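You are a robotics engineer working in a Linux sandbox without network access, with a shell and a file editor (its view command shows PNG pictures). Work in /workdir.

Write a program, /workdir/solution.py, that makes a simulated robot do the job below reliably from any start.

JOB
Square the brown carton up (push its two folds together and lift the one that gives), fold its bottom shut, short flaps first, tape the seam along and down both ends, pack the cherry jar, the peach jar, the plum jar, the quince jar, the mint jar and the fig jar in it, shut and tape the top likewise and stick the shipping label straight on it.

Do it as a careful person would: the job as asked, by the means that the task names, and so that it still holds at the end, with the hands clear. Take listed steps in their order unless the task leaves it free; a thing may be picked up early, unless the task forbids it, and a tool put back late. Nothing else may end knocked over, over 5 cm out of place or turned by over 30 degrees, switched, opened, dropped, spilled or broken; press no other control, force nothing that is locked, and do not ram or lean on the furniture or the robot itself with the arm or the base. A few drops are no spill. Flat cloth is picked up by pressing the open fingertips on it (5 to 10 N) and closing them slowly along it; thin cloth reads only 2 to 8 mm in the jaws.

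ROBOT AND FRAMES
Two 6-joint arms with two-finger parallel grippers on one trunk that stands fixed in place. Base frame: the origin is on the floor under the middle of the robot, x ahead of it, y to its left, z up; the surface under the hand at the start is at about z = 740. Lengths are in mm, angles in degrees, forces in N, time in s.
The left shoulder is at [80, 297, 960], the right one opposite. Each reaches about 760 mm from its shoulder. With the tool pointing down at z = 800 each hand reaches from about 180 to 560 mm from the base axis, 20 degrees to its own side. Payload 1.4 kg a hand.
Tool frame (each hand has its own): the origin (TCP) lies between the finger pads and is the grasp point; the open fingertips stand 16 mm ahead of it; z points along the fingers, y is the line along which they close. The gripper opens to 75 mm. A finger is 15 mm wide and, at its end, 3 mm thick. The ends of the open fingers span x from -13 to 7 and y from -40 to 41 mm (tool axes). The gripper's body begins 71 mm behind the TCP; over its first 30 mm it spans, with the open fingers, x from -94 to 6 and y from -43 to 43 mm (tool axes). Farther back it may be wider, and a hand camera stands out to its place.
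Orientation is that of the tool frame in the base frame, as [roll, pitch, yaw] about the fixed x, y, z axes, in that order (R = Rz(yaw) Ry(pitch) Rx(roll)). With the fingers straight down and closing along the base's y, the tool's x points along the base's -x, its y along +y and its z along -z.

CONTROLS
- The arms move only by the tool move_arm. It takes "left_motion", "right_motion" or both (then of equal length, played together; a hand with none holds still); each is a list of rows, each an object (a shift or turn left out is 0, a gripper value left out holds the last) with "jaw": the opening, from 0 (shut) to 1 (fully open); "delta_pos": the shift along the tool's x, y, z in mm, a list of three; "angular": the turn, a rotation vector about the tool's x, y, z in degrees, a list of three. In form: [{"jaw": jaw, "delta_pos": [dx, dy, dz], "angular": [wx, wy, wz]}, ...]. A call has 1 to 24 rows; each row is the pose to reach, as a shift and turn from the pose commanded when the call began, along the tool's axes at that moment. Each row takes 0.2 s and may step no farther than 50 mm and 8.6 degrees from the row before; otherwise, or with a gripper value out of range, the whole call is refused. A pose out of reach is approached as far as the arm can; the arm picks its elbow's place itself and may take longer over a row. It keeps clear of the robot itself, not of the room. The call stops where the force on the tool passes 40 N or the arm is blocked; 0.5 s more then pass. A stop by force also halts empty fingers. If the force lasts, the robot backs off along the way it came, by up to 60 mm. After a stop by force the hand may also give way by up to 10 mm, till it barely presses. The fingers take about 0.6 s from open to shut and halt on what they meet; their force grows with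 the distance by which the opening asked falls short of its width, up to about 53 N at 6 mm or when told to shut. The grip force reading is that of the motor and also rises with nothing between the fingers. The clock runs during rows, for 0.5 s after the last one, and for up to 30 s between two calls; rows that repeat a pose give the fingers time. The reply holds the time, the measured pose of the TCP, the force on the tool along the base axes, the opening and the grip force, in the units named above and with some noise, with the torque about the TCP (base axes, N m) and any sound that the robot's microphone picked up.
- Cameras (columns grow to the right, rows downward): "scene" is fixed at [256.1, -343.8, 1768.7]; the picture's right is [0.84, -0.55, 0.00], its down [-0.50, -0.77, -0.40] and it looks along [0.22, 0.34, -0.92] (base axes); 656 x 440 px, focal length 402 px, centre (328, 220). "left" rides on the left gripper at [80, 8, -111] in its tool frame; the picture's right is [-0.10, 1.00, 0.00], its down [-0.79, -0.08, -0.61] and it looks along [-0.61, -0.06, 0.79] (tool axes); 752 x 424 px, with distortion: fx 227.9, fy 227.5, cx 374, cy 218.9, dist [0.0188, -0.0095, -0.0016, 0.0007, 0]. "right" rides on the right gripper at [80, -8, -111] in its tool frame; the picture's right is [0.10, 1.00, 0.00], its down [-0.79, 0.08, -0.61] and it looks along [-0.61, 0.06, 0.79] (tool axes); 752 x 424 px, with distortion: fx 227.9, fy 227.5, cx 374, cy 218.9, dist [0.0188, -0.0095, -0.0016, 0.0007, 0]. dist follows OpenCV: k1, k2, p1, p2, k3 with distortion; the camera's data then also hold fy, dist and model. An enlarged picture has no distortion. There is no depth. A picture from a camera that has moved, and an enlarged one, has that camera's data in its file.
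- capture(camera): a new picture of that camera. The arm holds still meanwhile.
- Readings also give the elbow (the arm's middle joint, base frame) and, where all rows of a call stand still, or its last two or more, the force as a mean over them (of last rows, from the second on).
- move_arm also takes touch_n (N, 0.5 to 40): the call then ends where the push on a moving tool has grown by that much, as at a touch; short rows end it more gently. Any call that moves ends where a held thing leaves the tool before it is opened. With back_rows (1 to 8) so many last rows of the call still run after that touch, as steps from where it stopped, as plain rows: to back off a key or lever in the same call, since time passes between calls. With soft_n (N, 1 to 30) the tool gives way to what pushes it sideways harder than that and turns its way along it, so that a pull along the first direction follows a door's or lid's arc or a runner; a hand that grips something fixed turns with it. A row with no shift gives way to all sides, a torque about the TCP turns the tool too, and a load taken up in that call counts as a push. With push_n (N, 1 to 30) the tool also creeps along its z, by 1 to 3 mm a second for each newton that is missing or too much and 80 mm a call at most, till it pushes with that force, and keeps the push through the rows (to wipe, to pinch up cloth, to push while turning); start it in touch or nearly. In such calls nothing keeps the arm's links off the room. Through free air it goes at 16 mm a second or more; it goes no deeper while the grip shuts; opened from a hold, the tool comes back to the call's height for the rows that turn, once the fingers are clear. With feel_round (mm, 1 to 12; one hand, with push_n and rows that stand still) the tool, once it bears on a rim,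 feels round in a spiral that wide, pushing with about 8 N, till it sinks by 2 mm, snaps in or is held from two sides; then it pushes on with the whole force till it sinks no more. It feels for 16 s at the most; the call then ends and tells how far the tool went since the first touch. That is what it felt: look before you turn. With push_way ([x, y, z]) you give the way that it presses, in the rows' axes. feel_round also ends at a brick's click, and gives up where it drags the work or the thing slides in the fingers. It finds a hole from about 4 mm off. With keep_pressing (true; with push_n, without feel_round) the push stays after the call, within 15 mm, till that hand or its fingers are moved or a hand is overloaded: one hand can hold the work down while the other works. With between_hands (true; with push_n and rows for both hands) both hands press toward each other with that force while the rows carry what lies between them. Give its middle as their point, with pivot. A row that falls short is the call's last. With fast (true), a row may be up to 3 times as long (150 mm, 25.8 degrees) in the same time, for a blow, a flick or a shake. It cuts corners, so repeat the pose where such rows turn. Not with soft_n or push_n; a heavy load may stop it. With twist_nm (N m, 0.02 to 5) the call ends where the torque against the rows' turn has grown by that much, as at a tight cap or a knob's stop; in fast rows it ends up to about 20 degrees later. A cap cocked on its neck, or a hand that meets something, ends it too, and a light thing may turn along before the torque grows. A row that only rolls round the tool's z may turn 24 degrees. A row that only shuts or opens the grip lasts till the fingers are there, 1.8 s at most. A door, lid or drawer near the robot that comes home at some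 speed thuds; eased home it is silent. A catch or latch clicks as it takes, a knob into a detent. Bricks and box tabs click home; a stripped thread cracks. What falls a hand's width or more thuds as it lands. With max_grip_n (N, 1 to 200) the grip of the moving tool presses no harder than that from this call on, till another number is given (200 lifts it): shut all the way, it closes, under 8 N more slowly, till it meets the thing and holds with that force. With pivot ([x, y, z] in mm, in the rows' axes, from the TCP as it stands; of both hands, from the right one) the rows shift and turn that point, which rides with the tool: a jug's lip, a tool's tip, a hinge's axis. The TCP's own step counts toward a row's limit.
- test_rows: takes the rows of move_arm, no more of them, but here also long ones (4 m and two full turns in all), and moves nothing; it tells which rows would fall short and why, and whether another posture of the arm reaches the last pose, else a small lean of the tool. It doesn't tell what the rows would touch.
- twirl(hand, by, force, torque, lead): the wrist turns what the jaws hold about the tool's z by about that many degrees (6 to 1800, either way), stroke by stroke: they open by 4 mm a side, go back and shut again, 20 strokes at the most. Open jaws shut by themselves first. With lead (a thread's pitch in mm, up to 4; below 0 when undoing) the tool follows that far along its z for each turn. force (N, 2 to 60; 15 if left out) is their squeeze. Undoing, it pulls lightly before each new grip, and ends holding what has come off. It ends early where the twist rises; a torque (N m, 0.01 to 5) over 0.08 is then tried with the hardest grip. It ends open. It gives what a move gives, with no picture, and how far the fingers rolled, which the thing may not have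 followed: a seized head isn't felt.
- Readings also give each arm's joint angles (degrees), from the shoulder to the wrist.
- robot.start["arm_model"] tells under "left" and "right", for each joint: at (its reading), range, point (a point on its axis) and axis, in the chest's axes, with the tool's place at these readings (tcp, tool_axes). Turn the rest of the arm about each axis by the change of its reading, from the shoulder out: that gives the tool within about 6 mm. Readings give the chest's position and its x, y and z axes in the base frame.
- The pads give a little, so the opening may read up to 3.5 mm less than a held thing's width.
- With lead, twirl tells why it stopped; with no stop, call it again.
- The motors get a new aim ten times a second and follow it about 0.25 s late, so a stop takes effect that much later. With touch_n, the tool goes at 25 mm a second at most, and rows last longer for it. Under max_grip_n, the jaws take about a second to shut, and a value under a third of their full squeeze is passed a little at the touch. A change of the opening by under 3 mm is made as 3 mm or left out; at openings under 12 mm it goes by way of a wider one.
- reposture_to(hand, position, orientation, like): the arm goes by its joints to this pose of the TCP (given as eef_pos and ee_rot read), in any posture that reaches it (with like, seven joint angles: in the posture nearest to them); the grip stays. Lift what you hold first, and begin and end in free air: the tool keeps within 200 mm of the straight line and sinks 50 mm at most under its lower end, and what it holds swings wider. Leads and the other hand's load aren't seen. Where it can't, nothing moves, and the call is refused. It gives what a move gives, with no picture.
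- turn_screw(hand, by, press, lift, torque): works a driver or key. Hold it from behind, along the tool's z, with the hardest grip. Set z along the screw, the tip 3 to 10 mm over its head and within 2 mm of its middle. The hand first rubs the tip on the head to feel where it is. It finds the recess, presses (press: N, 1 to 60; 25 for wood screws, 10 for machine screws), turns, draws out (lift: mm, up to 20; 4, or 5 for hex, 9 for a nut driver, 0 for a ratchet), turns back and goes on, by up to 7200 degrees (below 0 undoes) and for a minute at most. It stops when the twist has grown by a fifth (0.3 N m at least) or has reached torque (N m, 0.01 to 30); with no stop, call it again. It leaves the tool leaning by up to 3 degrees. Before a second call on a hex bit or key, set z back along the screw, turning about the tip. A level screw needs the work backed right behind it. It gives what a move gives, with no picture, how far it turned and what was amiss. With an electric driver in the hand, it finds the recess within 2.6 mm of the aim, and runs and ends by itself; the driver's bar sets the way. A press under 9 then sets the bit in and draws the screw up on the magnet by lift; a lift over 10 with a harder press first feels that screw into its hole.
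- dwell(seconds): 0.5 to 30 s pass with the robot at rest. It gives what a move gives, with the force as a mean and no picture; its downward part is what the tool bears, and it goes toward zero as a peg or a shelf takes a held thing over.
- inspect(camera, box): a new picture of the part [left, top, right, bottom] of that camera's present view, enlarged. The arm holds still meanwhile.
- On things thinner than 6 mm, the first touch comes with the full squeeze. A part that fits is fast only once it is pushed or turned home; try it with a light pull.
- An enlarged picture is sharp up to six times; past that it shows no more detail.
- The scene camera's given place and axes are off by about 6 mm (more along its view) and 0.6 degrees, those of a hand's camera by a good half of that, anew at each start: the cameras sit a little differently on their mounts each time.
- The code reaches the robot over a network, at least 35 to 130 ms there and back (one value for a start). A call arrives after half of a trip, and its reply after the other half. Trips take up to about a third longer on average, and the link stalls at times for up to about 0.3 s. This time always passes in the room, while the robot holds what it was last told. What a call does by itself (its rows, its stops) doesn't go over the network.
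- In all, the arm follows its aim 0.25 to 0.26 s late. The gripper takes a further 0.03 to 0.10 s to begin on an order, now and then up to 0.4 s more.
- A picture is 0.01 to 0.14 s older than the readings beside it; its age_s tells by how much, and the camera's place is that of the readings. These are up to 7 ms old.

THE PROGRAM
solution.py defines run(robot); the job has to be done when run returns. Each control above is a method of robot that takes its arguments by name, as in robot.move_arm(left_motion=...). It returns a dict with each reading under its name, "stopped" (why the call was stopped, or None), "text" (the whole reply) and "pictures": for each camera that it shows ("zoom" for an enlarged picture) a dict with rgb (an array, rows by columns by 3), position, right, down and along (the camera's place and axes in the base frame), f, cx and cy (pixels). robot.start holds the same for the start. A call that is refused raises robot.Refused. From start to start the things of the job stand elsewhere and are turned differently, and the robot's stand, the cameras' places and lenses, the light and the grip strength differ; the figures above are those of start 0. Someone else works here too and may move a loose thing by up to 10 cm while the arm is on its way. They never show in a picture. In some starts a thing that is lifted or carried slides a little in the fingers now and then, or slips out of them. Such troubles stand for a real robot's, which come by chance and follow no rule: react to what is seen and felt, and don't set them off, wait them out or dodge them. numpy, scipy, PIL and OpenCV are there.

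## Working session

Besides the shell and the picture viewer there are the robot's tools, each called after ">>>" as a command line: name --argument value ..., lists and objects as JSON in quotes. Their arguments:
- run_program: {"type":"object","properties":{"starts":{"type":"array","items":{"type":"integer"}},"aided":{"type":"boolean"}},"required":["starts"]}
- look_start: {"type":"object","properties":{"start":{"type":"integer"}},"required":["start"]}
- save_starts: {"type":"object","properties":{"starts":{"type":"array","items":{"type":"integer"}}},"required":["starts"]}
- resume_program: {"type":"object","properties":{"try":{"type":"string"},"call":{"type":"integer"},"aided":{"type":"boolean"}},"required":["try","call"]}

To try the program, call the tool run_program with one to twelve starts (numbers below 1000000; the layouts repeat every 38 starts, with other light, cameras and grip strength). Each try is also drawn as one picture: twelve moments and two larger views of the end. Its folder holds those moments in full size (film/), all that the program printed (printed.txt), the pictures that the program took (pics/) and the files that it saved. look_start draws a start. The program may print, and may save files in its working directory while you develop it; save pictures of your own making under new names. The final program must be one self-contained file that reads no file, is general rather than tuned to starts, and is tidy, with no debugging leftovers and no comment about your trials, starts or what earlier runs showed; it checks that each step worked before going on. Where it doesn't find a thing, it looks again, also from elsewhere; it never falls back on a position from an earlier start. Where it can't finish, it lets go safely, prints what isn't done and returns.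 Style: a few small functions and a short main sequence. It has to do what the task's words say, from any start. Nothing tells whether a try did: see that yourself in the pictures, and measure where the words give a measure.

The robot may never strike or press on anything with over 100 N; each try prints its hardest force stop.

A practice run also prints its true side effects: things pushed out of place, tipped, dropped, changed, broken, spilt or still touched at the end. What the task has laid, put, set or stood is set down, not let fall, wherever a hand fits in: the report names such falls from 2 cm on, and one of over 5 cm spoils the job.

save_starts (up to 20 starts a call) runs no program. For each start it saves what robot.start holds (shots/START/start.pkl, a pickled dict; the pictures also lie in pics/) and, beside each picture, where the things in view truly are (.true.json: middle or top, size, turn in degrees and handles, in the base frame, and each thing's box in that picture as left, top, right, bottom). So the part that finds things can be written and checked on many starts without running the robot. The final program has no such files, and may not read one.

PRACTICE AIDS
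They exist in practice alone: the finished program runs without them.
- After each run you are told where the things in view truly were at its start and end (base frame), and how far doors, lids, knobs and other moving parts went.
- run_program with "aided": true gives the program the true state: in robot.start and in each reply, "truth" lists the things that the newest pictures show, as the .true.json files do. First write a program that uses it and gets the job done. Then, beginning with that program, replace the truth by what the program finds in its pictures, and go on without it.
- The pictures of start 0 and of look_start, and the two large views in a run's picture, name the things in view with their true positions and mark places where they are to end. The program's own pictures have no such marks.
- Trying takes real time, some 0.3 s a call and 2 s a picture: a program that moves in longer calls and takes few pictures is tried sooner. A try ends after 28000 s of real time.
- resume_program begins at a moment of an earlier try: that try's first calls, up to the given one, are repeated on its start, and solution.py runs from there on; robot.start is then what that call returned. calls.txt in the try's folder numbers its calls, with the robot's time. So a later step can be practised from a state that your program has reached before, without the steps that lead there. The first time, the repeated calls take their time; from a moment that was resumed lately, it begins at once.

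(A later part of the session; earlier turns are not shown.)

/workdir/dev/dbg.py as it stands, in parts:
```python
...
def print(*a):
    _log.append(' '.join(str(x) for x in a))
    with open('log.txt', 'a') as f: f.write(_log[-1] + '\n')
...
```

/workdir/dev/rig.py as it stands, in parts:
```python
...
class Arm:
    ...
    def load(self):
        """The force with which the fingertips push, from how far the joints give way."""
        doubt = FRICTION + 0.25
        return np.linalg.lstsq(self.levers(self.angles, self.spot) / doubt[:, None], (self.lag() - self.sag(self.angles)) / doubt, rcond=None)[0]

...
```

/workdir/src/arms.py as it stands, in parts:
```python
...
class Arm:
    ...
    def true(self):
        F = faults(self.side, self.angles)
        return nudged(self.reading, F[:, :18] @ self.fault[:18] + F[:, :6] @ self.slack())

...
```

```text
truly, at the start (base frame, mm): brown carton middle [326.0, 8.0, 742.0], turned -56.0 degrees; cherry jar middle [320.0, 257.0, 770.0], turned -24.0 degrees; brown carton inside top [294.0, -15.0, 818.0], turned -56.0 degrees; peach jar middle [448.0, 304.0, 770.0], turned 121.0 degrees; plum jar middle [228.0, 360.0, 770.0], turned 112.0 degrees; quince jar middle [373.0, 386.0, 770.0], turned -76.0 degrees; mint jar middle [442.0, 208.0, 770.0], turned -79.0 degrees; fig jar middle [562.0, 304.0, 770.0], turned -13.0 degrees; shipping label middle [357.0, -545.0, 815.0], turned -66.0 degrees; brown carton left bottom flap middle [240.0, -8.0, 748.0], turned to 0.0 degrees (shut 90.0, open 0.0); brown carton front bottom flap middle [257.0, -39.0, 742.0], turned to 0.0 degrees (shut 90.0, open 0.0); brown carton left wall middle [307.0, 37.0, 748.0], turned to 2.0 degrees (shut 90.0, open 0.0); brown carton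 back bottom flap middle [340.0, -164.0, 751.0], turned to 0.0 degrees (shut 90.0, open 0.0); brown carton back wall middle [410.0, -117.0, 751.0], turned to 178.0 degrees (shut 90.0, open 0.0); brown carton left top flap middle [373.0, 81.0, 748.0], turned to 0.0 degrees (shut 90.0, open 0.0); brown carton front top flap middle [396.0, 54.0, 742.0], turned to 0.0 degrees (shut 90.0, open 0.0)
truly, at the end (base frame, mm): brown carton middle [326.0, 8.0, 742.0], turned -56.0 degrees; cherry jar middle [320.0, 257.0, 770.0], turned -24.0 degrees; brown carton inside top [294.0, -15.0, 818.0], turned -56.0 degrees; peach jar middle [448.0, 304.0, 770.0], turned 121.0 degrees; plum jar middle [228.0, 360.0, 770.0], turned 112.0 degrees; quince jar middle [373.0, 386.0, 770.0], turned -76.0 degrees; mint jar middle [442.0, 208.0, 770.0], turned -79.0 degrees; fig jar middle [562.0, 304.0, 770.0], turned -13.0 degrees; shipping label middle [357.0, -545.0, 815.0], turned -66.0 degrees; brown carton back bottom flap middle [340.0, -164.0, 751.0], turned to 0.0 degrees (shut 90.0, open 0.0); brown carton back wall middle [410.0, -117.0, 751.0], turned to 178.0 degrees (shut 90.0, open 0.0); brown carton left top flap middle [373.0, 81.0, 748.0], turned to 0.0 degrees (shut 90.0, open 0.0); brown carton left wall middle [307.0, 37.0, 748.0], turned to 2.0 degrees (shut 90.0, open 0.0); brown carton front top flap middle [396.0, 54.0, 742.0], turned to 0.0 degrees (shut 90.0, open 0.0); brown carton front bottom flap middle [257.0, -39.0, 742.0], turned to 0.0 degrees (shut 90.0, open 0.0); brown carton back top flap middle [480.0, -70.0, 751.0], turned to 0.0 degrees (shut 90.0, open 0.0)
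truly, parts that move: brown carton left bottom flap turns from 90 (shut) to 0 (open) degrees: 0 at the start, 0 to 0 on the way, 0 at the end; brown carton front bottom flap turns from 90 (shut) to 0 (open) degrees: 0 at the start, 0 to 0 on the way, 0 at the end; brown carton left wall turns from 90 (shut) to 0 (open) degrees: 2 at the start, 2 to 2 on the way, 2 at the end; brown carton back bottom flap turns from 90 (shut) to 0 (open) degrees: 0 at the start, 0 to 0 on the way, 0 at the end; brown carton back wall turns from 90 (shut) to 0 (open) degrees: 178 at the start, 178 to 178 on the way, 178 at the end; brown carton left top flap turns from 90 (shut) to 0 (open) degrees: 0 at the start, 0 to 0 on the way, 0 at the end; brown carton front top flap turns from 90 (shut) to 0 (open) degrees: 0 at the start, 0 to 0 on the way, 0 at the end; brown carton back top flap turns from 90 (shut) to 0 (open) degrees: 0 at the start, 0 to 0 on the way, 0 at the end
79.8

start 20: the program ran to its end; ended at 81 s after 46 calls; force stops 0; side effects: none; picture: runs/058_start20/film.png
truly, at the start (base frame, mm): brown carton middle [332.0, 91.0, 742.0], turned -91.0 degrees; cherry jar middle [275.0, 354.0, 770.0], turned -71.0 degrees; brown carton inside top [292.0, 92.0, 818.0], turned -91.0 degrees; peach jar middle [254.0, 262.0, 770.0], turned 62.0 degrees; plum jar middle [521.0, 45.0, 770.0], turned -31.0 degrees; quince jar middle [483.0, 268.0, 770.0], turned -106.0 degrees; mint jar middle [578.0, 239.0, 770.0], turned -171.0 degrees; fig jar middle [507.0, 446.0, 770.0], turned 176.0 degrees; shipping label middle [386.0, -473.0, 815.0], turned -109.0 degrees; brown carton back bottom flap middle [244.0, -57.0, 751.0], turned to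 0.0 degrees (shut 90.0, open 0.0); brown carton back wall middle [328.0, -59.0, 751.0], turned to 178.0 degrees (shut 90.0, open 0.0); brown carton front bottom flap middle [248.0, 93.0, 742.0], turned to 0.0 degrees (shut 90.0, open 0.0); brown carton left bottom flap middle [253.0, 128.0, 748.0], turned to 0.0 degrees (shut 90.0, open 0.0); brown carton left wall middle [332.0, 126.0, 748.0], turned to 2.0 degrees (shut 90.0, open 0.0); brown carton back top flap middle [412.0, -61.0, 751.0], turned to 0.0 degrees (shut 90.0, open 0.0); brown carton front top flap middle [415.0, 89.0, 742.0], turned to 0.0 degrees (shut 90.0, open 0.0)
truly, at the end (base frame, mm): brown carton middle [332.0, 91.0, 742.0], turned -91.0 degrees; cherry jar middle [275.0, 354.0, 770.0], turned -71.0 degrees; brown carton inside top [292.0, 92.0, 818.0], turned -91.0 degrees; peach jar middle [254.0, 262.0, 770.0], turned 62.0 degrees; plum jar middle [521.0, 45.0, 770.0], turned -31.0 degrees; quince jar middle [483.0, 268.0, 770.0], turned -106.0 degrees; mint jar middle [578.0, 239.0, 770.0], turned -171.0 degrees; fig jar middle [507.0, 446.0, 770.0], turned 176.0 degrees; shipping label middle [386.0, -473.0, 815.0], turned -109.0 degrees; red tape gun middle [339.0, -247.0, 769.0], turned 4.0 degrees; brown carton left wall middle [332.0, 126.0, 748.0], turned to 2.0 degrees (shut 90.0, open 0.0); brown carton right wall middle [327.0, -94.0, 744.0], turned to 2.0 degrees (shut 90.0, open 0.0); brown carton left bottom flap middle [253.0, 128.0, 748.0], turned to 0.0 degrees (shut 90.0, open 0.0); brown carton left top flap middle [412.0, 124.0, 748.0], turned to 0.0 degrees (shut 90.0, open 0.0); brown carton back wall middle [328.0, -59.0, 751.0], turned to 178.0 degrees (shut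 90.0, open 0.0); brown carton right bottom flap middle [247.0, -92.0, 744.0], turned to -0.0 degrees (shut 90.0, open 0.0)
truly, parts that move: brown carton back bottom flap turns from 90 (shut) to 0 (open) degrees: 0 at the start, 0 to 0 on the way, 0 at the end; brown carton back wall turns from 90 (shut) to 0 (open) degrees: 178 at the start, 178 to 178 on the way, 178 at the end; brown carton front bottom flap turns from 90 (shut) to 0 (open) degrees: 0 at the start, 0 to 0 on the way, 0 at the end; brown carton left bottom flap turns from 90 (shut) to 0 (open) degrees: 0 at the start, 0 to 0 on the way, 0 at the end; brown carton left wall turns from 90 (shut) to 0 (open) degrees: 2 at the start, 2 to 2 on the way, 2 at the end; brown carton back top flap turns from 90 (shut) to 0 (open) degrees: 0 at the start, 0 to 0 on the way, 0 at the end; brown carton front top flap turns from 90 (shut) to 0 (open) degrees: 0 at the start, 0 to 0 on the way, 0 at the end; brown carton left top flap turns from 90 (shut) to 0 (open) degrees: 0 at the start, 0 to 0 on the way, 0 at the end
80.6

start 26: the program ran to its end; ended at 78 s after 46 calls; force stops 0; side effects: none; picture: runs/058_start26/film.png
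truly, at the start (base frame, mm): brown carton middle [404.0, 137.0, 742.0], turned -6.0 degrees; cherry jar middle [219.0, 383.0, 770.0], turned -173.0 degrees; brown carton inside top [400.0, 97.0, 818.0], turned -6.0 degrees; peach jar middle [452.0, 282.0, 770.0], turned -17.0 degrees; plum jar middle [504.0, 387.0, 770.0], turned 65.0 degrees; quince jar middle [395.0, 496.0, 770.0], turned 178.0 degrees; mint jar middle [281.0, 467.0, 770.0], turned -178.0 degrees; fig jar middle [552.0, 299.0, 770.0], turned 111.0 degrees; shipping label middle [389.0, -399.0, 815.0], turned -102.0 degrees; brown carton left bottom flap middle [361.0, 61.0, 748.0], turned to 0.0 degrees (shut 90.0, open 0.0); brown carton left wall middle [369.0, 140.0, 748.0], turned to 2.0 degrees (shut 90.0, open 0.0); brown carton front bottom flap middle [396.0, 53.0, 742.0], turned to 0.0 degrees (shut 90.0, open 0.0); brown carton left top flap middle [377.0, 220.0, 748.0], turned to 0.0 degrees (shut 90.0, open 0.0); brown carton front top flap middle [413.0, 220.0, 742.0], turned to 0.0 degrees (shut 90.0, open 0.0); brown carton back bottom flap middle [545.0, 39.0, 751.0], turned to 0.0 degrees (shut 90.0, open 0.0); brown carton back wall middle [553.0, 122.0, 751.0], turned to 178.0 degrees (shut 90.0, open 0.0)
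truly, at the end (base frame, mm): brown carton middle [404.0, 137.0, 742.0], turned -6.0 degrees; cherry jar middle [219.0, 383.0, 770.0], turned -173.0 degrees; brown carton inside top [400.0, 97.0, 818.0], turned -6.0 degrees; peach jar middle [452.0, 282.0, 770.0], turned -17.0 degrees; plum jar middle [504.0, 387.0, 770.0], turned 65.0 degrees; quince jar middle [395.0, 496.0, 770.0], turned 178.0 degrees; mint jar middle [281.0, 467.0, 770.0], turned -178.0 degrees; fig jar middle [552.0, 299.0, 770.0], turned 111.0 degrees; shipping label middle [389.0, -399.0, 815.0], turned -102.0 degrees; brown carton left wall middle [369.0, 140.0, 748.0], turned to 2.0 degrees (shut 90.0, open 0.0); brown carton left top flap middle [377.0, 220.0, 748.0], turned to 0.0 degrees (shut 90.0, open 0.0); brown carton front top flap middle [413.0, 220.0, 742.0], turned to 0.0 degrees (shut 90.0, open 0.0); brown carton left bottom flap middle [361.0, 61.0, 748.0], turned to 0.0 degrees (shut 90.0, open 0.0); red tape gun middle [463.0, -257.0, 769.0], turned 4.0 degrees; brown carton front bottom flap middle [396.0, 53.0, 742.0], turned to 0.0 degrees (shut 90.0, open 0.0); label feeder middle [415.0, -405.0, 777.0], turned -102.0 degrees
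truly, parts that move: brown carton left bottom flap turns from 90 (shut) to 0 (open) degrees: 0 at the start, 0 to 0 on the way, 0 at the end; brown carton left wall turns from 90 (shut) to 0 (open) degrees: 2 at the start, 2 to 2 on the way, 2 at the end; brown carton front bottom flap turns from 90 (shut) to 0 (open) degrees: 0 at the start, 0 to 0 on the way, 0 at the end; brown carton left top flap turns from 90 (shut) to 0 (open) degrees: 0 at the start, 0 to 0 on the way, 0 at the end; brown carton front top flap turns from 90 (shut) to 0 (open) degrees: 0 at the start, 0 to 0 on the way, 0 at the end; brown carton back bottom flap turns from 90 (shut) to 0 (open) degrees: 0 at the start, 0 to 0 on the way, 0 at the end; brown carton back wall turns from 90 (shut) to 0 (open) degrees: 178 at the start, 178 to 178 on the way, 178 at the end; brown carton back top flap turns from 90 (shut) to 0 (open) degrees: 0 at the start, 0 to 0 on the way, 0 at the end
78.2

start 28: the program ran to its end; ended at 81 s after 46 calls; force stops 0; side effects: none; picture: runs/058_start28/film.png
truly, at the start (base frame, mm): cherry jar middle [356.0, 303.0, 770.0], turned 52.0 degrees; brown carton inside top [404.0, 125.0, 818.0], turned -118.0 degrees; peach jar middle [244.0, 355.0, 770.0], turned -13.0 degrees; plum jar middle [563.0, 283.0, 770.0], turned 104.0 degrees; quince jar middle [273.0, 512.0, 770.0], turned -132.0 degrees; mint jar middle [406.0, 484.0, 770.0], turned -65.0 degrees; fig jar middle [489.0, 384.0, 770.0], turned 35.0 degrees; shipping label middle [609.0, -395.0, 815.0], turned -94.0 degrees; brown carton back bottom flap middle [294.0, 14.0, 751.0], turned to 0.0 degrees (shut 90.0, open 0.0); brown carton right bottom flap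 middle [281.0, -18.0, 744.0], turned to -0.0 degrees (shut 90.0, open 0.0); brown carton back wall middle [368.0, -25.0, 751.0], turned to 178.0 degrees (shut 90.0, open 0.0); brown carton front bottom flap middle [365.0, 146.0, 742.0], turned to 0.0 degrees (shut 90.0, open 0.0); brown carton back top flap middle [441.0, -65.0, 751.0], turned to 0.0 degrees (shut 90.0, open 0.0); brown carton left bottom flap middle [386.0, 175.0, 748.0], turned to 0.0 degrees (shut 90.0, open 0.0); brown carton left wall middle [456.0, 137.0, 748.0], turned to 2.0 degrees (shut 90.0, open 0.0); brown carton front top flap middle [513.0, 66.0, 742.0], turned to 0.0 degrees (shut 90.0, open 0.0)
truly, at the end (base frame, mm): cherry jar middle [356.0, 303.0, 770.0], turned 52.0 degrees; brown carton inside top [404.0, 125.0, 818.0], turned -118.0 degrees; peach jar middle [244.0, 355.0, 770.0], turned -13.0 degrees; plum jar middle [563.0, 283.0, 770.0], turned 104.0 degrees; quince jar middle [273.0, 512.0, 770.0], turned -132.0 degrees; mint jar middle [406.0, 484.0, 770.0], turned -65.0 degrees; fig jar middle [489.0, 384.0, 770.0], turned 35.0 degrees; shipping label middle [609.0, -395.0, 815.0], turned -94.0 degrees; red tape gun middle [374.0, -270.0, 769.0], turned 12.0 degrees; brown carton left bottom flap middle [386.0, 175.0, 748.0], turned to 0.0 degrees (shut 90.0, open 0.0); brown carton front bottom flap middle [365.0, 146.0, 742.0], turned to 0.0 degrees (shut 90.0, open 0.0); brown carton right wall middle [351.0, -57.0, 744.0], turned to 2.0 degrees (shut 90.0, open 0.0); brown carton right top flap middle [421.0, -94.0, 744.0], turned to -0.0 degrees (shut 90.0, open 0.0); brown carton left wall middle [456.0, 137.0, 748.0], turned to 2.0 degrees (shut 90.0, open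 0.0); brown carton back wall middle [368.0, -25.0, 751.0], turned to 178.0 degrees (shut 90.0, open 0.0); brown carton back top flap middle [441.0, -65.0, 751.0], turned to 0.0 degrees (shut 90.0, open 0.0)
truly, parts that move: brown carton back bottom flap turns from 90 (shut) to 0 (open) degrees: 0 at the start, 0 to 0 on the way, 0 at the end; brown carton right bottom flap turns from 90 (shut) to 0 (open) degrees: -0 at the start, -0 to -0 on the way, -0 at the end; brown carton back wall turns from 90 (shut) to 0 (open) degrees: 178 at the start, 178 to 178 on the way, 178 at the end; brown carton front bottom flap turns from 90 (shut) to 0 (open) degrees: 0 at the start, 0 to 0 on the way, 0 at the end; brown carton back top flap turns from 90 (shut) to 0 (open) degrees: 0 at the start, 0 to 0 on the way, 0 at the end; brown carton left bottom flap turns from 90 (shut) to 0 (open) degrees: 0 at the start, 0 to 0 on the way, 0 at the end; brown carton left wall turns from 90 (shut) to 0 (open) degrees: 2 at the start, 2 to 2 on the way, 2 at the end; brown carton front top flap turns from 90 (shut) to 0 (open) degrees: 0 at the start, 0 to 0 on the way, 0 at the end
80.8

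start 31: the program ran to its end; ended at 81 s after 46 calls; force stops 0; side effects: none; picture: runs/058_start31/film.png
truly, at the start (base frame, mm): brown carton middle [507.0, 46.0, 742.0], turned -80.0 degrees; cherry jar middle [387.0, 243.0, 770.0], turned -21.0 degrees; brown carton inside top [468.0, 39.0, 818.0], turned -80.0 degrees; peach jar middle [287.0, 246.0, 770.0], turned 68.0 degrees; plum jar middle [432.0, 375.0, 770.0], turned 108.0 degrees; quince jar middle [567.0, 218.0, 770.0], turned 20.0 degrees; mint jar middle [651.0, 327.0, 770.0], turned -160.0 degrees; fig jar middle [539.0, 438.0, 770.0], turned 44.0 degrees; shipping label middle [530.0, -473.0, 815.0], turned -108.0 degrees; brown carton front bottom flap middle [424.0, 31.0, 742.0], turned to 0.0 degrees (shut 90.0, open 0.0); brown carton back bottom flap middle [450.0, -116.0, 751.0], turned to 0.0 degrees (shut 90.0, open 0.0); brown carton left bottom flap middle [422.0, 67.0, 748.0], turned to 0.0 degrees (shut 90.0, open 0.0); brown carton left wall middle [501.0, 80.0, 748.0], turned to 2.0 degrees (shut 90.0, open 0.0); brown carton back wall middle [532.0, -102.0, 751.0], turned to 178.0 degrees (shut 90.0, open 0.0); red tape gun middle [465.0, -307.0, 769.0], turned -3.0 degrees; brown carton left top flap middle [580.0, 94.0, 748.0], turned to 0.0 degrees (shut 90.0, open 0.0)
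truly, at the end (base frame, mm): brown carton middle [507.0, 46.0, 742.0], turned -80.0 degrees; cherry jar middle [387.0, 243.0, 770.0], turned -21.0 degrees; brown carton inside top [468.0, 39.0, 818.0], turned -80.0 degrees; peach jar middle [287.0, 246.0, 770.0], turned 68.0 degrees; plum jar middle [432.0, 375.0, 770.0], turned 108.0 degrees; quince jar middle [567.0, 218.0, 770.0], turned 20.0 degrees; mint jar middle [651.0, 327.0, 770.0], turned -160.0 degrees; fig jar middle [539.0, 438.0, 770.0], turned 44.0 degrees; shipping label middle [530.0, -473.0, 815.0], turned -108.0 degrees; brown carton back bottom flap middle [450.0, -116.0, 751.0], turned to 0.0 degrees (shut 90.0, open 0.0); brown carton left bottom flap middle [422.0, 67.0, 748.0], turned to 0.0 degrees (shut 90.0, open 0.0); red tape gun middle [465.0, -307.0, 769.0], turned -3.0 degrees; brown carton front bottom flap middle [424.0, 31.0, 742.0], turned to 0.0 degrees (shut 90.0, open 0.0); brown carton left wall middle [501.0, 80.0, 748.0], turned to 2.0 degrees (shut 90.0, open 0.0); brown carton back wall middle [532.0, -102.0, 751.0], turned to 178.0 degrees (shut 90.0, open 0.0); brown carton left top flap middle [580.0, 94.0, 748.0], turned to 0.0 degrees (shut 90.0, open 0.0)
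truly, parts that move: brown carton front bottom flap turns from 90 (shut) to 0 (open) degrees: 0 at the start, 0 to 0 on the way, 0 at the end; brown carton back bottom flap turns from 90 (shut) to 0 (open) degrees: 0 at the start, 0 to 0 on the way, 0 at the end; brown carton left bottom flap turns from 90 (shut) to 0 (open) degrees: 0 at the start, 0 to 0 on the way, 0 at the end; brown carton left wall turns from 90 (shut) to 0 (open) degrees: 2 at the start, 2 to 2 on the way, 2 at the end; brown carton back wall turns from 90 (shut) to 0 (open) degrees: 178 at the start, 178 to 178 on the way, 178 at the end; brown carton left top flap turns from 90 (shut) to 0 (open) degrees: 0 at the start, 0 to 0 on the way, 0 at the end; brown carton front top flap turns from 90 (shut) to 0 (open) degrees: 0 at the start, 0 to 0 on the way, 0 at the end; brown carton right bottom flap turns from 90 (shut) to 0 (open) degrees: -0 at the start, -0 to -0 on the way, -0 at the end
80.7

start 34: the program ran to its end; ended at 79 s after 46 calls; force stops 0; side effects: none; picture: runs/058_start34/film.png
truly, at the start (base frame, mm): cherry jar middle [714.0, 154.0, 770.0], turned 141.0 degrees; brown carton inside top [460.0, 41.0, 818.0], turned -107.0 degrees; peach jar middle [422.0, 351.0, 770.0], turned 171.0 degrees; plum jar middle [663.0, -29.0, 770.0], turned -103.0 degrees; quince jar middle [566.0, 370.0, 770.0], turned -103.0 degrees; mint jar middle [585.0, 196.0, 770.0], turned 179.0 degrees; fig jar middle [495.0, 213.0, 770.0], turned 76.0 degrees; shipping label middle [706.0, -473.0, 815.0], turned -85.0 degrees; brown carton back bottom flap middle [374.0, -89.0, 751.0], turned to 0.0 degrees (shut 90.0, open 0.0); brown carton left bottom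 flap middle [432.0, 86.0, 748.0], turned to 0.0 degrees (shut 90.0, open 0.0); brown carton front bottom flap middle [418.0, 54.0, 742.0], turned to 0.0 degrees (shut 90.0, open 0.0); brown carton back wall middle [454.0, -114.0, 751.0], turned to 178.0 degrees (shut 90.0, open 0.0); brown carton left wall middle [508.0, 62.0, 748.0], turned to 2.0 degrees (shut 90.0, open 0.0); brown carton back top flap middle [534.0, -139.0, 751.0], turned to 0.0 degrees (shut 90.0, open 0.0); brown carton left top flap middle [585.0, 39.0, 748.0], turned to 0.0 degrees (shut 90.0, open 0.0); brown carton front top flap middle [578.0, 4.0, 742.0], turned to 0.0 degrees (shut 90.0, open 0.0)
truly, at the end (base frame, mm): brown carton middle [498.0, 29.0, 742.0], turned -107.0 degrees; cherry jar middle [714.0, 154.0, 770.0], turned 141.0 degrees; brown carton inside top [460.0, 41.0, 818.0], turned -107.0 degrees; peach jar middle [422.0, 351.0, 770.0], turned 171.0 degrees; plum jar middle [663.0, -29.0, 770.0], turned -103.0 degrees; quince jar middle [566.0, 370.0, 770.0], turned -103.0 degrees; mint jar middle [585.0, 196.0, 770.0], turned 179.0 degrees; fig jar middle [495.0, 213.0, 770.0], turned 76.0 degrees; shipping label middle [706.0, -473.0, 815.0], turned -85.0 degrees; brown carton right bottom flap middle [367.0, -124.0, 744.0], turned to -0.0 degrees (shut 90.0, open 0.0); brown carton back bottom flap middle [374.0, -89.0, 751.0], turned to 0.0 degrees (shut 90.0, open 0.0); brown carton right wall middle [443.0, -148.0, 744.0], turned to 2.0 degrees (shut 90.0, open 0.0); brown carton left bottom flap middle [432.0, 86.0, 748.0], turned to 0.0 degrees (shut 90.0, open 0.0); brown carton back wall middle [454.0, -114.0, 751.0], turned to 178.0 degrees (shut 90.0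, open 0.0); brown carton front bottom flap middle [418.0, 54.0, 742.0], turned to 0.0 degrees (shut 90.0, open 0.0); brown carton right top flap middle [520.0, -171.0, 744.0], turned to -0.0 degrees (shut 90.0, open 0.0)
truly, parts that move: brown carton back bottom flap turns from 90 (shut) to 0 (open) degrees: 0 at the start, 0 to 0 on the way, 0 at the end; brown carton left bottom flap turns from 90 (shut) to 0 (open) degrees: 0 at the start, 0 to 0 on the way, 0 at the end; brown carton front bottom flap turns from 90 (shut) to 0 (open) degrees: 0 at the start, 0 to 0 on the way, 0 at the end; brown carton back wall turns from 90 (shut) to 0 (open) degrees: 178 at the start, 178 to 178 on the way, 178 at the end; brown carton left wall turns from 90 (shut) to 0 (open) degrees: 2 at the start, 2 to 2 on the way, 2 at the end; brown carton back top flap turns from 90 (shut) to 0 (open) degrees: 0 at the start, 0 to 0 on the way, 0 at the end; brown carton left top flap turns from 90 (shut) to 0 (open) degrees: 0 at the start, 0 to 0 on the way, 0 at the end; brown carton front top flap turns from 90 (shut) to 0 (open) degrees: 0 at the start, 0 to 0 on the way, 0 at the end
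78.8
```

```bash
cd /workdir
cat > /tmp/mont.py <<'E'
import pickle,sys,cv2,numpy as np
V=pickle.load(open(f'/workdir/runs/058_start{sys.argv[1]}/views.pkl','rb'))
ims=[]
for k,v in enumerate(V):
    im=cv2.imdecode(v['pic']['rgb'],1)[:,:,::-1].copy(); im=cv2.resize(im,None,fx=.62,fy=.62,interpolation=cv2.INTER_AREA); cv2.putText(im,str(k),(4,18),0,.6,(0,255,255),2); ims.append(im)
while len(ims)%4: ims.append(ims[0]*0)
cv2.imwrite('/workdir/pics/a.png',np.vstack([np.hstack(ims[i:i+4]) for i in range(0,len(ims),4)]))
E
python3 /tmp/mont.py 20; python3 - <<'E'
import pickle,json
V=pickle.load(open('/workdir/runs/058_start20/views.pkl','rb'))
print({k:v for k,v in V[0]['pic'].items() if k!='rgb'})
seen={}
for v in V:
    for t in v['truth']: seen[t['name']]=t
for k,t in seen.items(): print(json.dumps({a:b for a,b in t.items() if a not in('box',)})[:330])
E
cat dev/cal1.py
```

```text
{'position': array([ 257.6,  280.1, 1156.1]), 'right': array([0.8326, 0.5528, 0.0359]), 'down': array([ 0.241 , -0.4198,  0.8751]), 'along': array([ 0.4988, -0.7199, -0.4827]), 'f': 227.9, 'cx': 374.0, 'cy': 218.9, 'fy': 227.5, 'dist': array([ 0.0188, -0.0095, -0.0016,  0.0007,  0.    ]), 'model': 'radial', 'age_s': 0.021}
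{"name": "brown carton", "centre": [332.0, 91.0, 742.0], "size": [220.0, 91.0, 4.0], "yaw": -91.0, "tilt": 0, "foot_top_z": [740.0, 743.0]}
{"name": "cherry jar", "centre": [275.0, 354.0, 770.0], "size": [50.0, 50.0, 61.0], "yaw": -71.0, "tilt": 0, "foot_top_z": [740.0, 801.0]}
{"name": "brown carton inside", "top": [292.0, 92.0, 818.0], "size": [208.0, 138.0], "yaw": -91.0}
{"name": "peach jar", "centre": [254.0, 262.0, 770.0], "size": [50.0, 50.0, 61.0], "yaw": 62.0, "tilt": 0, "foot_top_z": [740.0, 801.0]}
{"name": "plum jar", "centre": [521.0, 45.0, 770.0], "size": [50.0, 50.0, 61.0], "yaw": -31.0, "tilt": 0, "foot_top_z": [740.0, 801.0]}
{"name": "quince jar", "centre": [483.0, 268.0, 770.0], "size": [50.0, 50.0, 61.0], "yaw": -106.0, "tilt": 0, "foot_top_z": [740.0, 801.0]}
{"name": "mint jar", "centre": [578.0, 239.0, 770.0], "size": [50.0, 50.0, 61.0], "yaw": -171.0, "tilt": 0, "foot_top_z": [740.0, 801.0]}
{"name": "fig jar", "centre": [507.0, 446.0, 770.0], "size": [50.0, 50.0, 61.0], "yaw": 176.0, "tilt": 0, "foot_top_z": [740.0, 801.0]}
{"name": "shipping label", "centre": [386.0, -473.0, 815.0], "size": [76.0, 114.0, 0.0], "yaw": -109.0, "tilt": 0, "foot_top_z": [814.0, 816.0]}
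{"name": "red tape gun", "centre": [339.0, -247.0, 769.0], "size": [307.0, 125.0, 58.0], "yaw": 4.0, "tilt": 0, "foot_top_z": [740.0, 798.0], "handles": [[247.0, -270.0, 769.0]]}
{"name": "brown carton left wall", "centre": [332.0, 126.0, 748.0], "moves": "turns", "axis": [-1.0, 0.03, 0.0], "pivot": [331.0, 51.0, 749.0], "now": 2.0, "shut_open": [90.0, 0.0]}
{"name": "brown carton left bottom flap", "centre": [253.0, 128.0, 748.0], "handles": [[222.0, 105.0, 749.0]], "moves": "turns", "axis": [-0.03, -1.0, 0.03], "pivot": [291.0, 127.0, 748.0], "now": 0.0, "shut_open": [90.0, 0.0]}
{"name": "brown carton left top flap", "centre": [412.0, 124.0, 748.0], "handles": [[442.0, 123.0, 748.0]], "moves": "turns", "axis": [0.03, 1.0, -0.03], "pivot": [374.0, 125.0, 748.0], "now": 0.0, "shut_open": [90.0, 0.0]}
{"name": "brown carton back wall", "centre": [328.0, -59.0, 751.0], "moves": "turns", "axis": [-1.0, 0.03, 0.0], "pivot": [325.0, -169.0, 749.0], "now": 178.0, "shut_open": [90.0, 0.0]}
{"name": "brown carton front bottom flap", "centre": [248.0, 93.0, 742.0], "handles": [[219.0, 129.0, 742.0]], "moves": "turns", "axis": [0.03, 1.0, 0.0], "pivot": [286.0, 92.0, 742.0], "now": 0.0, "shut_open": [90.0, 0.0]}
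{"name": "brown carton back top flap", "centre": [412.0, -61.0, 751.0], "handles": [[441.0, -62.0, 751.0]], "moves": "turns", "axis": [0.03, 1.0, 0.0], "pivot": [373.0, -60.0, 751.0], "now": 0.0, "shut_open": [90.0, 0.0]}
{"name": "brown carton right wall", "centre": [327.0, -94.0, 744.0], "moves": "turns", "axis": [-1.0, 0.03, 0.0], "pivot": [329.0, -19.0, 743.0], "now": 2.0, "shut_open": [90.0, 0.0]}
{"name": "brown carton right bottom flap", "centre": [247.0, -92.0, 744.0], "handles": [[218.0, -67.0, 744.0]], "moves": "turns", "axis": [0.03, 1.0, -0.03], "pivot": [285.0, -93.0, 744.0], "now": -0.0, "shut_open": [90.0, 0.0]}
{"name": "brown carton front top flap", "centre": [415.0, 89.0, 742.0], "handles": [[445.0, 88.0, 742.0]], "moves": "turns", "axis": [-0.03, -1.0, 0.0], "pivot": [377.0, 90.0, 742.0], "now": 0.0, "shut_open": [90.0, 0.0]}
{"name": "brown carton back bottom flap", "centre": [244.0, -57.0, 751.0], "handles": [[213.0, -92.0, 751.0]], "moves": "turns", "axis": [-0.03, -1.0, 0.0], "pivot": [282.0, -58.0, 751.0], "now": 0.0, "shut_open": [90.0, 0.0]}
{"name": "leaflet", "centre": [674.0, -34.0, 873.0], "size": [420.0, 193.0, 265.0], "yaw": -90.0, "tilt": 0, "foot_top_z": [740.0, 1005.0]}
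{"name": "brown carton right top flap", "centre": [407.0, -96.0, 744.0], "handles": [[436.0, -97.0, 744.0]], "moves": "turns", "axis": [-0.03, -1.0, 0.03], "pivot": [369.0, -95.0, 744.0], "now": -0.0, "shut_open": [90.0, 0.0]}
{"name": "label feeder", "centre": [411.0, -482.0, 777.0], "size": [120.0, 118.0, 75.0], "yaw": -109.0, "tilt": 0, "foot_top_z": [740.0, 815.0]}
from base import *
import pickle,glob,sys
from scipy.optimize import least_squares
from scipy.ndimage import map_coordinates, gaussian_filter1d
np.set_printoptions(precision=1,suppress=True,linewidth=200)
def campose(p): return pose(p['position'],Rotation.from_matrix(np.column_stack([p['right'],p['down'],p['along']])).as_matrix())
def proj(p,C,P):
    d=at(inv(C),P); z=np.maximum(d[...,2],1); x=d[...,0]/z;y=d[...,1]/z
    r2=np.minimum(x*x+y*y,4)
    k1,k2,p1,p2,k3=p.get('dist',np.zeros(5))
    s=1+k1*r2+k2*r2*r2
    return np.stack([p['cx']+p['f']*(x*s+2*p1*x*y+p2*(r2+2*x*x)),p['cy']+p.get('fy',p['f'])*(y*s+p1*(r2+2*y*y)+2*p2*x*y)],-1)
def seg(a,b,n,ch,inward):
    a,b=vec(*a),vec(*b); t=(np.arange(n)+.5)/n
    return [(a+(b-a)*s,unit(b-a),vec(*inward),ch) for s in t]
def model(tr,C,sh):
    E=[]; c=C[:3,3]
    zt=lambda y: 752.5 if y<70 else 751-(y-70)*.035
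    for sx in (-1,1):
        near=(c[0]-440)*sx>120
        for (y0,y1,l) in ((-140,60,sh[0]),(80,210,sh[1])):
            if near: E+=seg((440+sx*l,y0,zt(y0)),(440+sx*l,y1,zt(y1)),10,3,(-sx,0,0))
            else: E+=seg((440+sx*l,y0,zt(y0)),(440+sx*l,y1,zt(y1)),10,0,(-sx,0,0))
        if c[1]>-150: E+=seg((440+sx*55,-150+sh[2],752.5),(440+sx*112,-150+sh[2],752.5),6,0,(0,1,0))
        if c[1]<220: E+=seg((440+sx*55,220-sh[3],746),(440+sx*112,220-sh[3],746),6,0,(0,-1,0))
    for t in tr:
        if t['name'].endswith('jar') and c[2]>850:
            for a in np.arange(10)*.628:
                d=vec(np.cos(a),np.sin(a),0); E.append((vec(*t['centre'][:2],801)+sh[4]*d,np.cross(Z,d),-d,1))
    for s in (-1,1):
        E+=seg((475,-390+38*s,815),(575,-390+38*s,815),6,2,(0,-s,0)); E+=seg((525+57*s,-420,815),(525+57*s,-360,815),5,2,(-s,0,0))
    return [np.array(x) for x in zip(*E)]
def chans(rgb):
    f=cv2.GaussianBlur(rgb.astype('f4'),(0,0),.6); R,G,B=f.transpose(2,0,1)
    return np.array([(R-B)*1.0+.3*R,B*1.,(R+G+B)/3,R*1.0])
def measure(p,C,M,ch,rad,hand):
    P,T,N,k=M
    u=proj(p,C,P); t=proj(p,C,P+T)-u; n=np.stack([-t[:,1],t[:,0]],1); n/=np.linalg.norm(n,axis=1)[:,None]+1e-9
    n*=np.sign(((proj(p,C,P+N)-u)*n).sum(1))[:,None]
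    s=np.arange(-rad-2,rad+2.01,.25); S=u[:,None]+s[None,:,None]*n[:,None]
    prof=map_coordinates(ch,[np.broadcast_to(k[:,None],S.shape[:2]),S[...,1]-.5*0,S[...,0]-.5*0],order=1,mode='nearest')
    g=gaussian_filter1d(prof,2,axis=1,order=1)[:,8:-8]*4; s=s[8:-8]
    i=(g*np.exp(-(s/rad)**2*.5)).argmax(1); st=g[np.arange(len(i)),i]
    h,w=ch.shape[1:]
    ok=(st>8)&(u[:,0]>8)&(u[:,0]<w-8)&(u[:,1]>4)&(u[:,1]<h-4)&(at(inv(C),P)[:,2]>30)&(i>0)&(i<len(s)-1)
    if hand: ok&=~((u[:,1]>185)&(np.abs(u[:,0]-374)<18+(u[:,1]-185)*.85))
    return ok,u+s[i][:,None]*n,n
def delta(C,x): return C@pose(x[:3],turn(x[3:]))
def solve(p,C,tr,sh,hand=True):
    ch=chans(p['rgb'])
    R,G,B=p['rgb'].astype('f4').transpose(2,0,1); q=(R-B)/(R+G+B+20)
    card=cv2.GaussianBlur(((q>.1)&(q<.27)&(R>90)).astype('f4')-(q<-.05),(0,0),2)
    gx,gy=np.meshgrid(np.arange(290,600,10),np.arange(-180,260,10)); gx=gx.ravel();gy=gy.ravel()
    G3=np.stack([gx,gy,0*gx+750],1); w=np.where((abs(gx-440)<120)&(gy>-150)&(gy<220),1,-1.5)
    def score(x):
        u=proj(p,delta(C,np.r_[0,0,0,x]),G3); return -(map_coordinates(card,[u[:,1],u[:,0]],order=1)*w).sum()
    from scipy.optimize import minimize
    best=min((minimize(score,x0,method='Nelder-Mead',options=dict(initial_simplex=x0+np.vstack([np.zeros(3),2*np.eye(3)]),xatol=.05,fatol=.5)) for x0 in (np.zeros(3),)),key=lambda r:r.fun)
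    x=np.r_[0,0,0,best.x]
    for rad in (9,7,5,4,3,2,2):
        M=model(tr,delta(C,x),sh); ok,U,n=measure(p,delta(C,x),M,ch,rad,hand)
        f=lambda x: np.r_[((proj(p,delta(C,x),M[0][ok])-U[ok])*n[ok]).sum(1),x[:3]/100,x[3:]/30]
        r=least_squares(f,x,loss='cauchy',f_scale=rad/5); x=r.x
    sd=np.sqrt(np.diag(np.linalg.inv(r.jac.T@r.jac)))*.4
    return delta(C,x),M,ok,U,n,np.median(abs(r.fun)),sd
if __name__=='__main__':
  for st in (29,37):
    d=f'../runs/009_start{st}'; tr={}
    fs=sorted(glob.glob(d+'/left*.pkl')+glob.glob(d+'/right*.pkl')); Ds=[pickle.load(open(f,'rb')) for f in fs]
    for D in Ds:
        for t in D['now']['truth']: tr[t['name']]=t
    tr=list(tr.values()); sh=vec(121.3,117.2,1.9,2.8,19.7)
    for it in range(1):
        res=[solve(D['pic'],campose(D['pic']),tr,sh) for D in Ds]
        def f(s):
            out=[]
            for D,(C,M,ok,U,n,e,sd) in zip(Ds,res):
                out.append(((proj(D['pic'],C,model(tr,C,s)[0][ok])-U[ok])*n[ok]).sum(1))
            return np.concatenate(out)
        sh=least_squares(f,sh,loss='cauchy',f_scale=.5).x; print(sh)
    out=[];ims=[]
    for fn,D,(C,M,ok,U,n,e,sd) in zip(fs,Ds,res):
        s='left' if 'left' in fn else 'right'; now=D['now']
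        T=pose(now[s+'_eef_pos'],Rotation.from_euler('xyz',now[s+'_ee_rot'],degrees=True).as_matrix())
        Tt=C@inv(campose(D['pic']))@T
        out.append(dict(s=s,T=T,Tt=Tt,C=C,C0=campose(D['pic']),q=np.delete(now[s+'_joint angles'],2),sd=sd,e=e,n=ok.sum(),aim=D["aim"][s],sgn=D["aim"]["sgn"],F=now[s+"_force"],M=now[s+"_ft_torque"]))
        qt=joints(s,Tt)
        if 0: print(fn[-11:-4],ok.sum(),round(e,2),round(max(sd[:3]),1),'dp',Tt[:3,3]-T[:3,3],'dr',rotvec(T[:3,:3].T@Tt[:3,:3]),'dq',None if qt is None else qt-joints(s,T))
        im=D['pic']['rgb'][:,:,::-1].copy()
        for u in proj(D['pic'],C,M[0][ok]): cv2.circle(im,tuple(int(round(v)) for v in u),1,(255,0,255),-1)
        ims.append(im)
    pickle.dump(out,open(f'cal{st}.pkl','wb'))
  cv2.imwrite('../pics/a.png',np.vstack([np.hstack(ims[0:2]),np.hstack(ims[22:24])]))
```

View /workdir/pics/a.png

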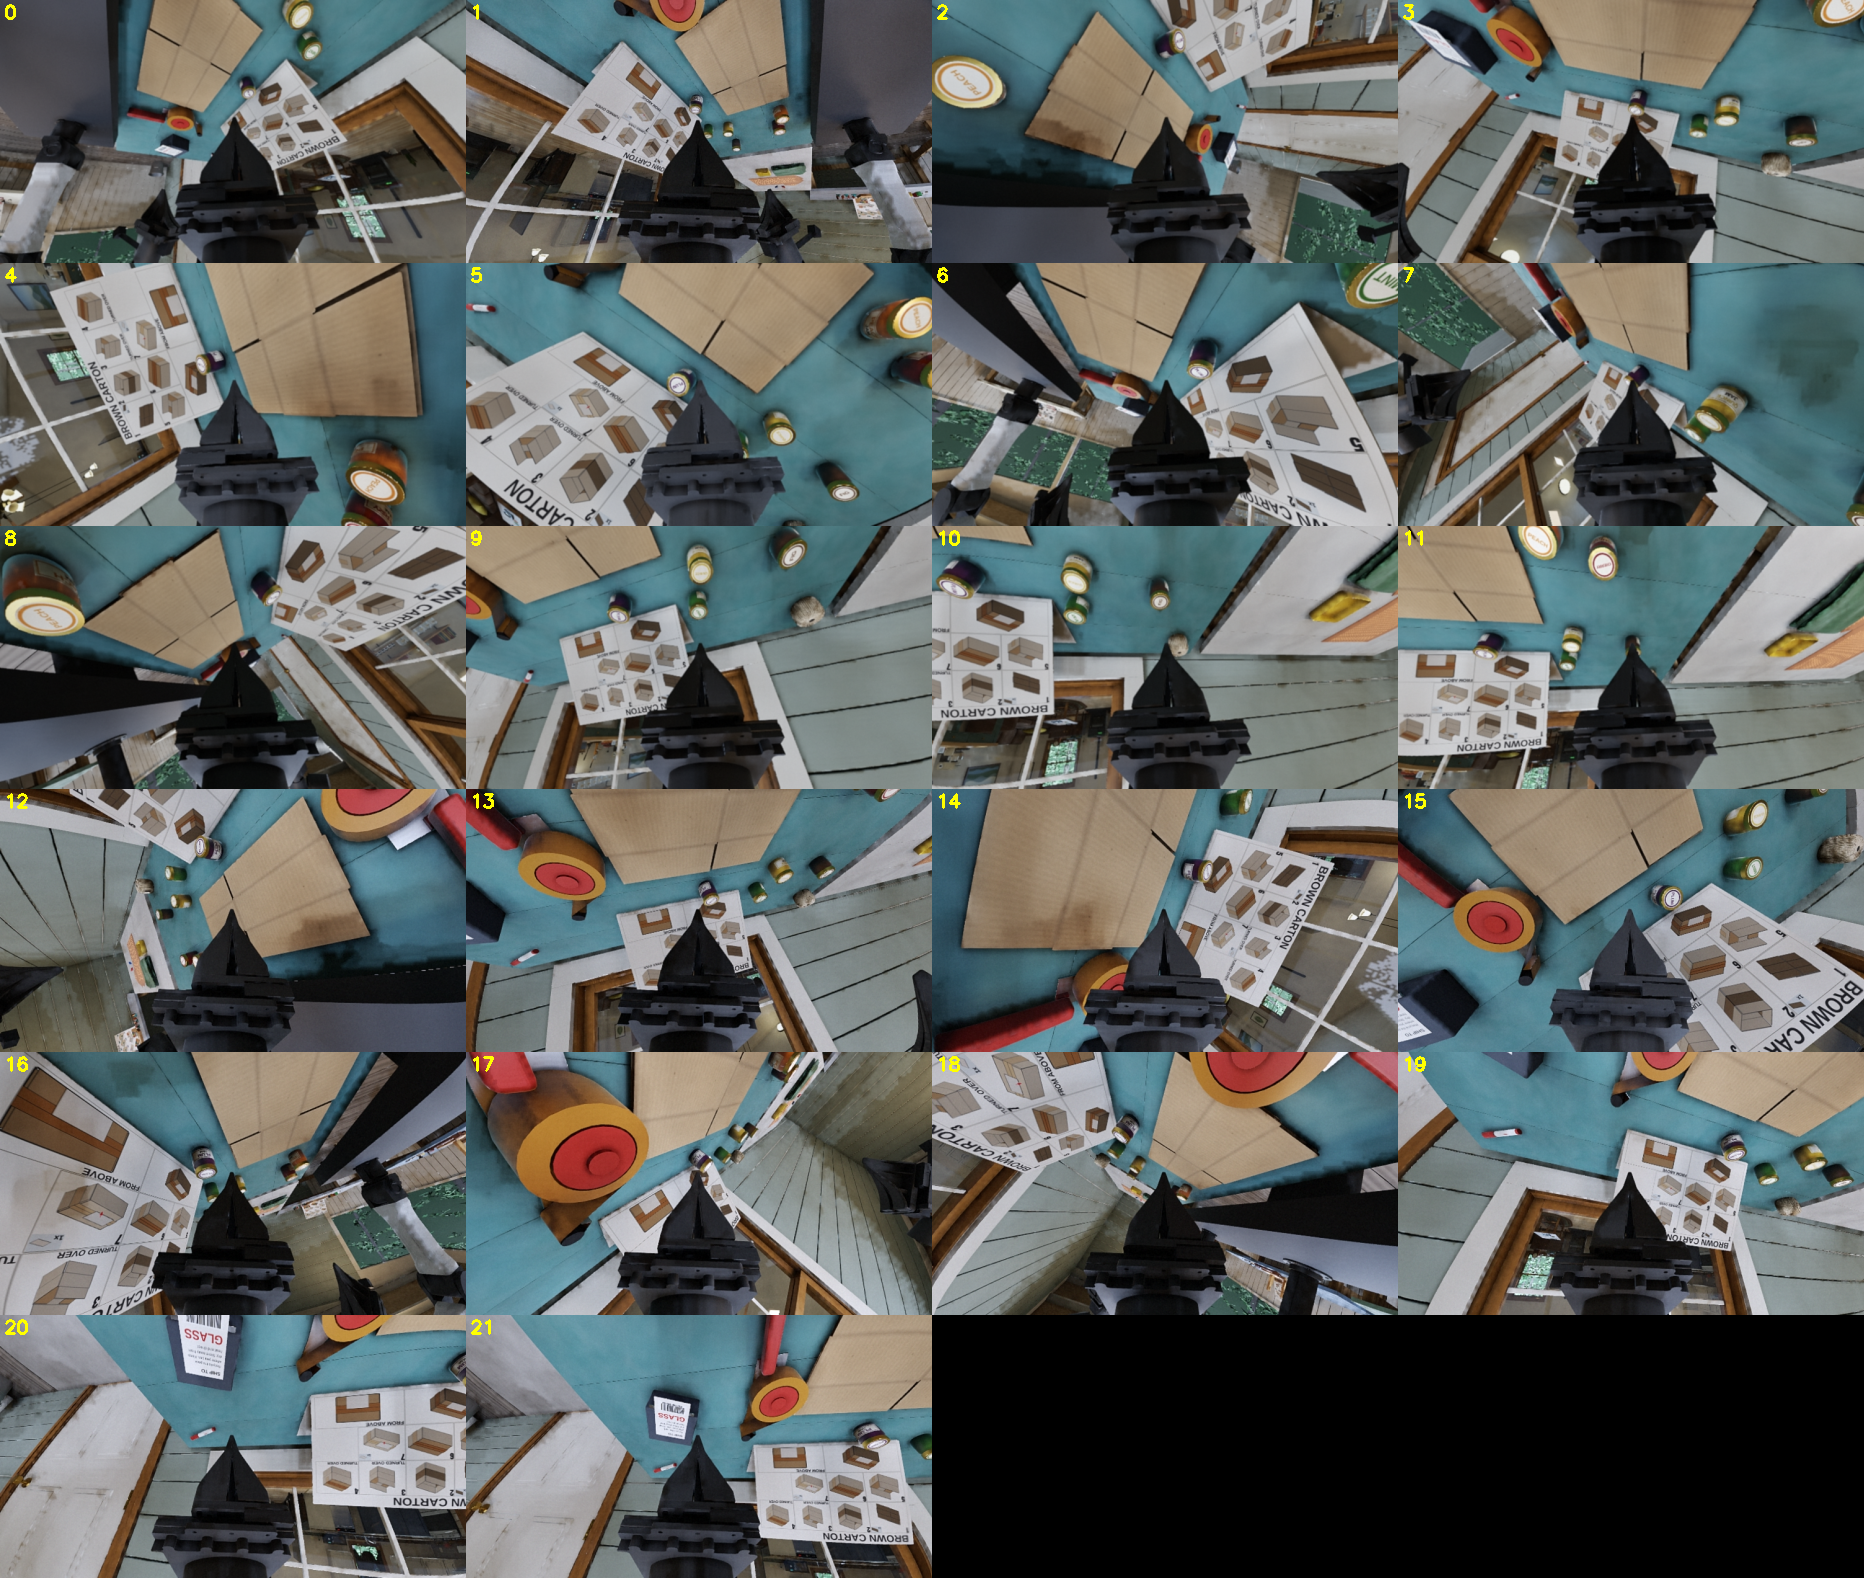

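```bash
cd /workdir; cat dev/lay.py | head -40; python3 - <<'E'
import pickle,json,glob
for s in range(38):
    seen={}
    for f in glob.glob(f'shots/{s}/pics/*.true.json')+glob.glob(f'shots/{s}/*.true.json'):
        d=json.load(open(f)); d=d if isinstance(d,list) else d.get('things',d)
        for t in d: seen[t['name']]=t
    for f in glob.glob(f'runs/058_start{s}/views.pkl'):
        for v in pickle.load(open(f,'rb')):
            for t in v['truth']: seen[t['name']]=t
    def f(n):
        t=seen.get(n); return '%4d %4d %4d'%(*t['centre'][:2],t['yaw']) if t else '   -    -    -'
    print(s,'board',f('leaflet'),'| carton',f('brown carton'),'| gun',f('red tape gun'),'| label',f('shipping label'),[k for k in seen if not any(w in k for w in('carton','jar','gun','label','leaflet'))] or '')
E
```

```text
import json,glob,pickle,cv2,numpy as np
def things(n):
    T={}
    for f in sorted(glob.glob(f'/workdir/shots/{n}/pics/*.true.json')):
        for t in json.load(open(f))['things']: T[t['name']]=t
    return T
def orth(p,z=740,x=(100,900),y=(-650,650),mm=4):
    xs=np.arange(x[1],x[0],-mm); ys=np.arange(y[1],y[0],-mm)
    P=np.stack(np.broadcast_arrays(xs[:,None],ys[None,:],z),-1).astype(float)-p['position']
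    d=P@np.array(p['along'])
    u=p['cx']+p['f']*(P@np.array(p['right']))/d; v=p['cy']+p['f']*(P@np.array(p['down']))/d
    return cv2.remap(p['rgb'][:,:,::-1].copy(),u.astype('f4'),v.astype('f4'),cv2.INTER_LINEAR)
if __name__=='__main__':
    ims=[]
    for n in range(38):
        s=pickle.load(open(f'/workdir/shots/{n}/start.pkl','rb')); T=things(n)
        im=orth(s['pictures']['scene'],mm=5); px=lambda c:(int((650-c[1])/5),int((900-c[0])/5))
        for k,t in T.items():
            if 'jar' in k and 'centre' in t: cv2.circle(im,px(t['centre']),5,(0,0,255),1)
        for x in (300,500,700): cv2.line(im,px((x,-20)),px((x,20)),(255,255,0),1)
        cv2.putText(im,str(n),(3,14),0,.5,(0,255,255),1); ims.append(im)
    ims+=[ims[0]*0]*4
    cv2.imwrite('/workdir/pics/a.png',np.vstack([np.hstack(ims[i:i+6]) for i in range(0,42,6)]))
0 board    -    -    - | carton  485   75 -100 | gun  518 -309    3 | label  539 -456  -91 
1 board    -    -    - | carton    -    -    - | gun    -    -    - | label  539 -361 -113 
2 board    -    -    - | carton    -    -    - | gun    -    -    - | label  583 -451 -117 
3 board    -    -    - | carton    -    -    - | gun    -    -    - | label  479 -476  -70 
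4 board    -    -    - | carton  436   45  -55 | gun  546 -314    7 | label  576 -488  -86 
5 board    -    -    - | carton    -    -    - | gun  525 -291    8 | label  524 -460  -82 
6 board    -    -    - | carton  347   32  -78 | gun    -    -    - | label  600 -421  -86 
7 board    -    -    - | carton  443   69  -88 | gun    -    -    - | label  534 -477  -74 
8 board    -    -    - | carton  371   30 -115 | gun  415 -311   16 | label  557 -515  -94 
9 board    -    -    - | carton  508  115  -87 | gun  546 -250    7 | label  552 -402  -97 
10 board    -    -    - | carton  411   72  -93 | gun    -    -    - | label  539 -483  -71 
11 board    -    -    - | carton    -    -    - | gun    -    -    - | label  398 -480  -95 
12 board    -    -    - | carton    -    -    - | gun    -    -    - | label  389 -437 -109 
13 board    -    -    - | carton  469   20  -77 | gun    -    -    - | label  608 -487  -53 
14 board    -    -    - | carton  332   53  -79 | gun  484 -282    9 | label  544 -447 -103 
15 board    -    -    - | carton  404   42  -84 | gun    -    -    - | label  567 -471  -93 
16 board    -    -    - | carton  460   21  -96 | gun  565 -344    6 | label  751 -509 -107 
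17 board    -    -    - | carton    -    -    - | gun    -    -    - | label  501 -387  -56 
18 board    -    -    - | carton  390  160  -90 | gun  399 -196   10 | label  475 -340  -90 
19 board  721  -30  -75 | carton  326    8  -56 | gun  452 -360   -1 | label  357 -545  -66 
20 board  674  -34  -90 | carton  332   91  -91 | gun  339 -247    4 | label  386 -473 -109 
21 board    -    -    - | carton    -    -    - | gun  386 -186    4 | label  537 -365 -116 
22 board    -    -    - | carton  340   10  -90 | gun    -    -    - | label  425 -490  -90 
23 board    -    -    - | carton  404   51  -94 | gun    -    -    - | label  515 -457 -124 
24 board    -    -    - | carton  457   89  -93 | gun    -    -    - | label  458 -439  -72 
25 board    -    -    - | carton    -    -    - | gun    -    -    - | label  494 -496  -86 
26 board    -    -    - | carton  404  137   -6 | gun  463 -257    4 | label  389 -399 -102 
27 board    -    -    - | carton  400  116  -91 | gun    -    -    - | label  568 -431  -91 
28 board    -    -    - | carton  439  106 -118 | gun  374 -270   12 | label  609 -395  -94 
29 board    -    -    - | carton  440  110  -90 | gun  449 -246   10 | label  525 -390  -90 
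30 board    -    -    - | carton    -    -    - | gun  448 -238   10 | label  559 -413 -112 
31 board    -    -    - | carton  507   46  -80 | gun  465 -307   -3 | label  530 -473 -108 
32 board    -    -    - | carton  390   24  -88 | gun    -    -    - | label  560 -513  -93 
33 board    -    -    - | carton    -    -    - | gun  499 -246   10 | label  575 -390  -90 
34 board    -    -    - | carton  498   29 -107 | gun  489 -354   25 | label  706 -473  -85 
35 board    -    -    - | carton  426   64  -71 | gun    -    -    - | label  552 -469  -84 
36 board    -    -    - | carton    -    -    - | gun    -    -    - | label  473 -397  -57 
37 board    -    -    - | carton  440  110  -90 | gun    -    -    - | label  525 -390  -90 
```

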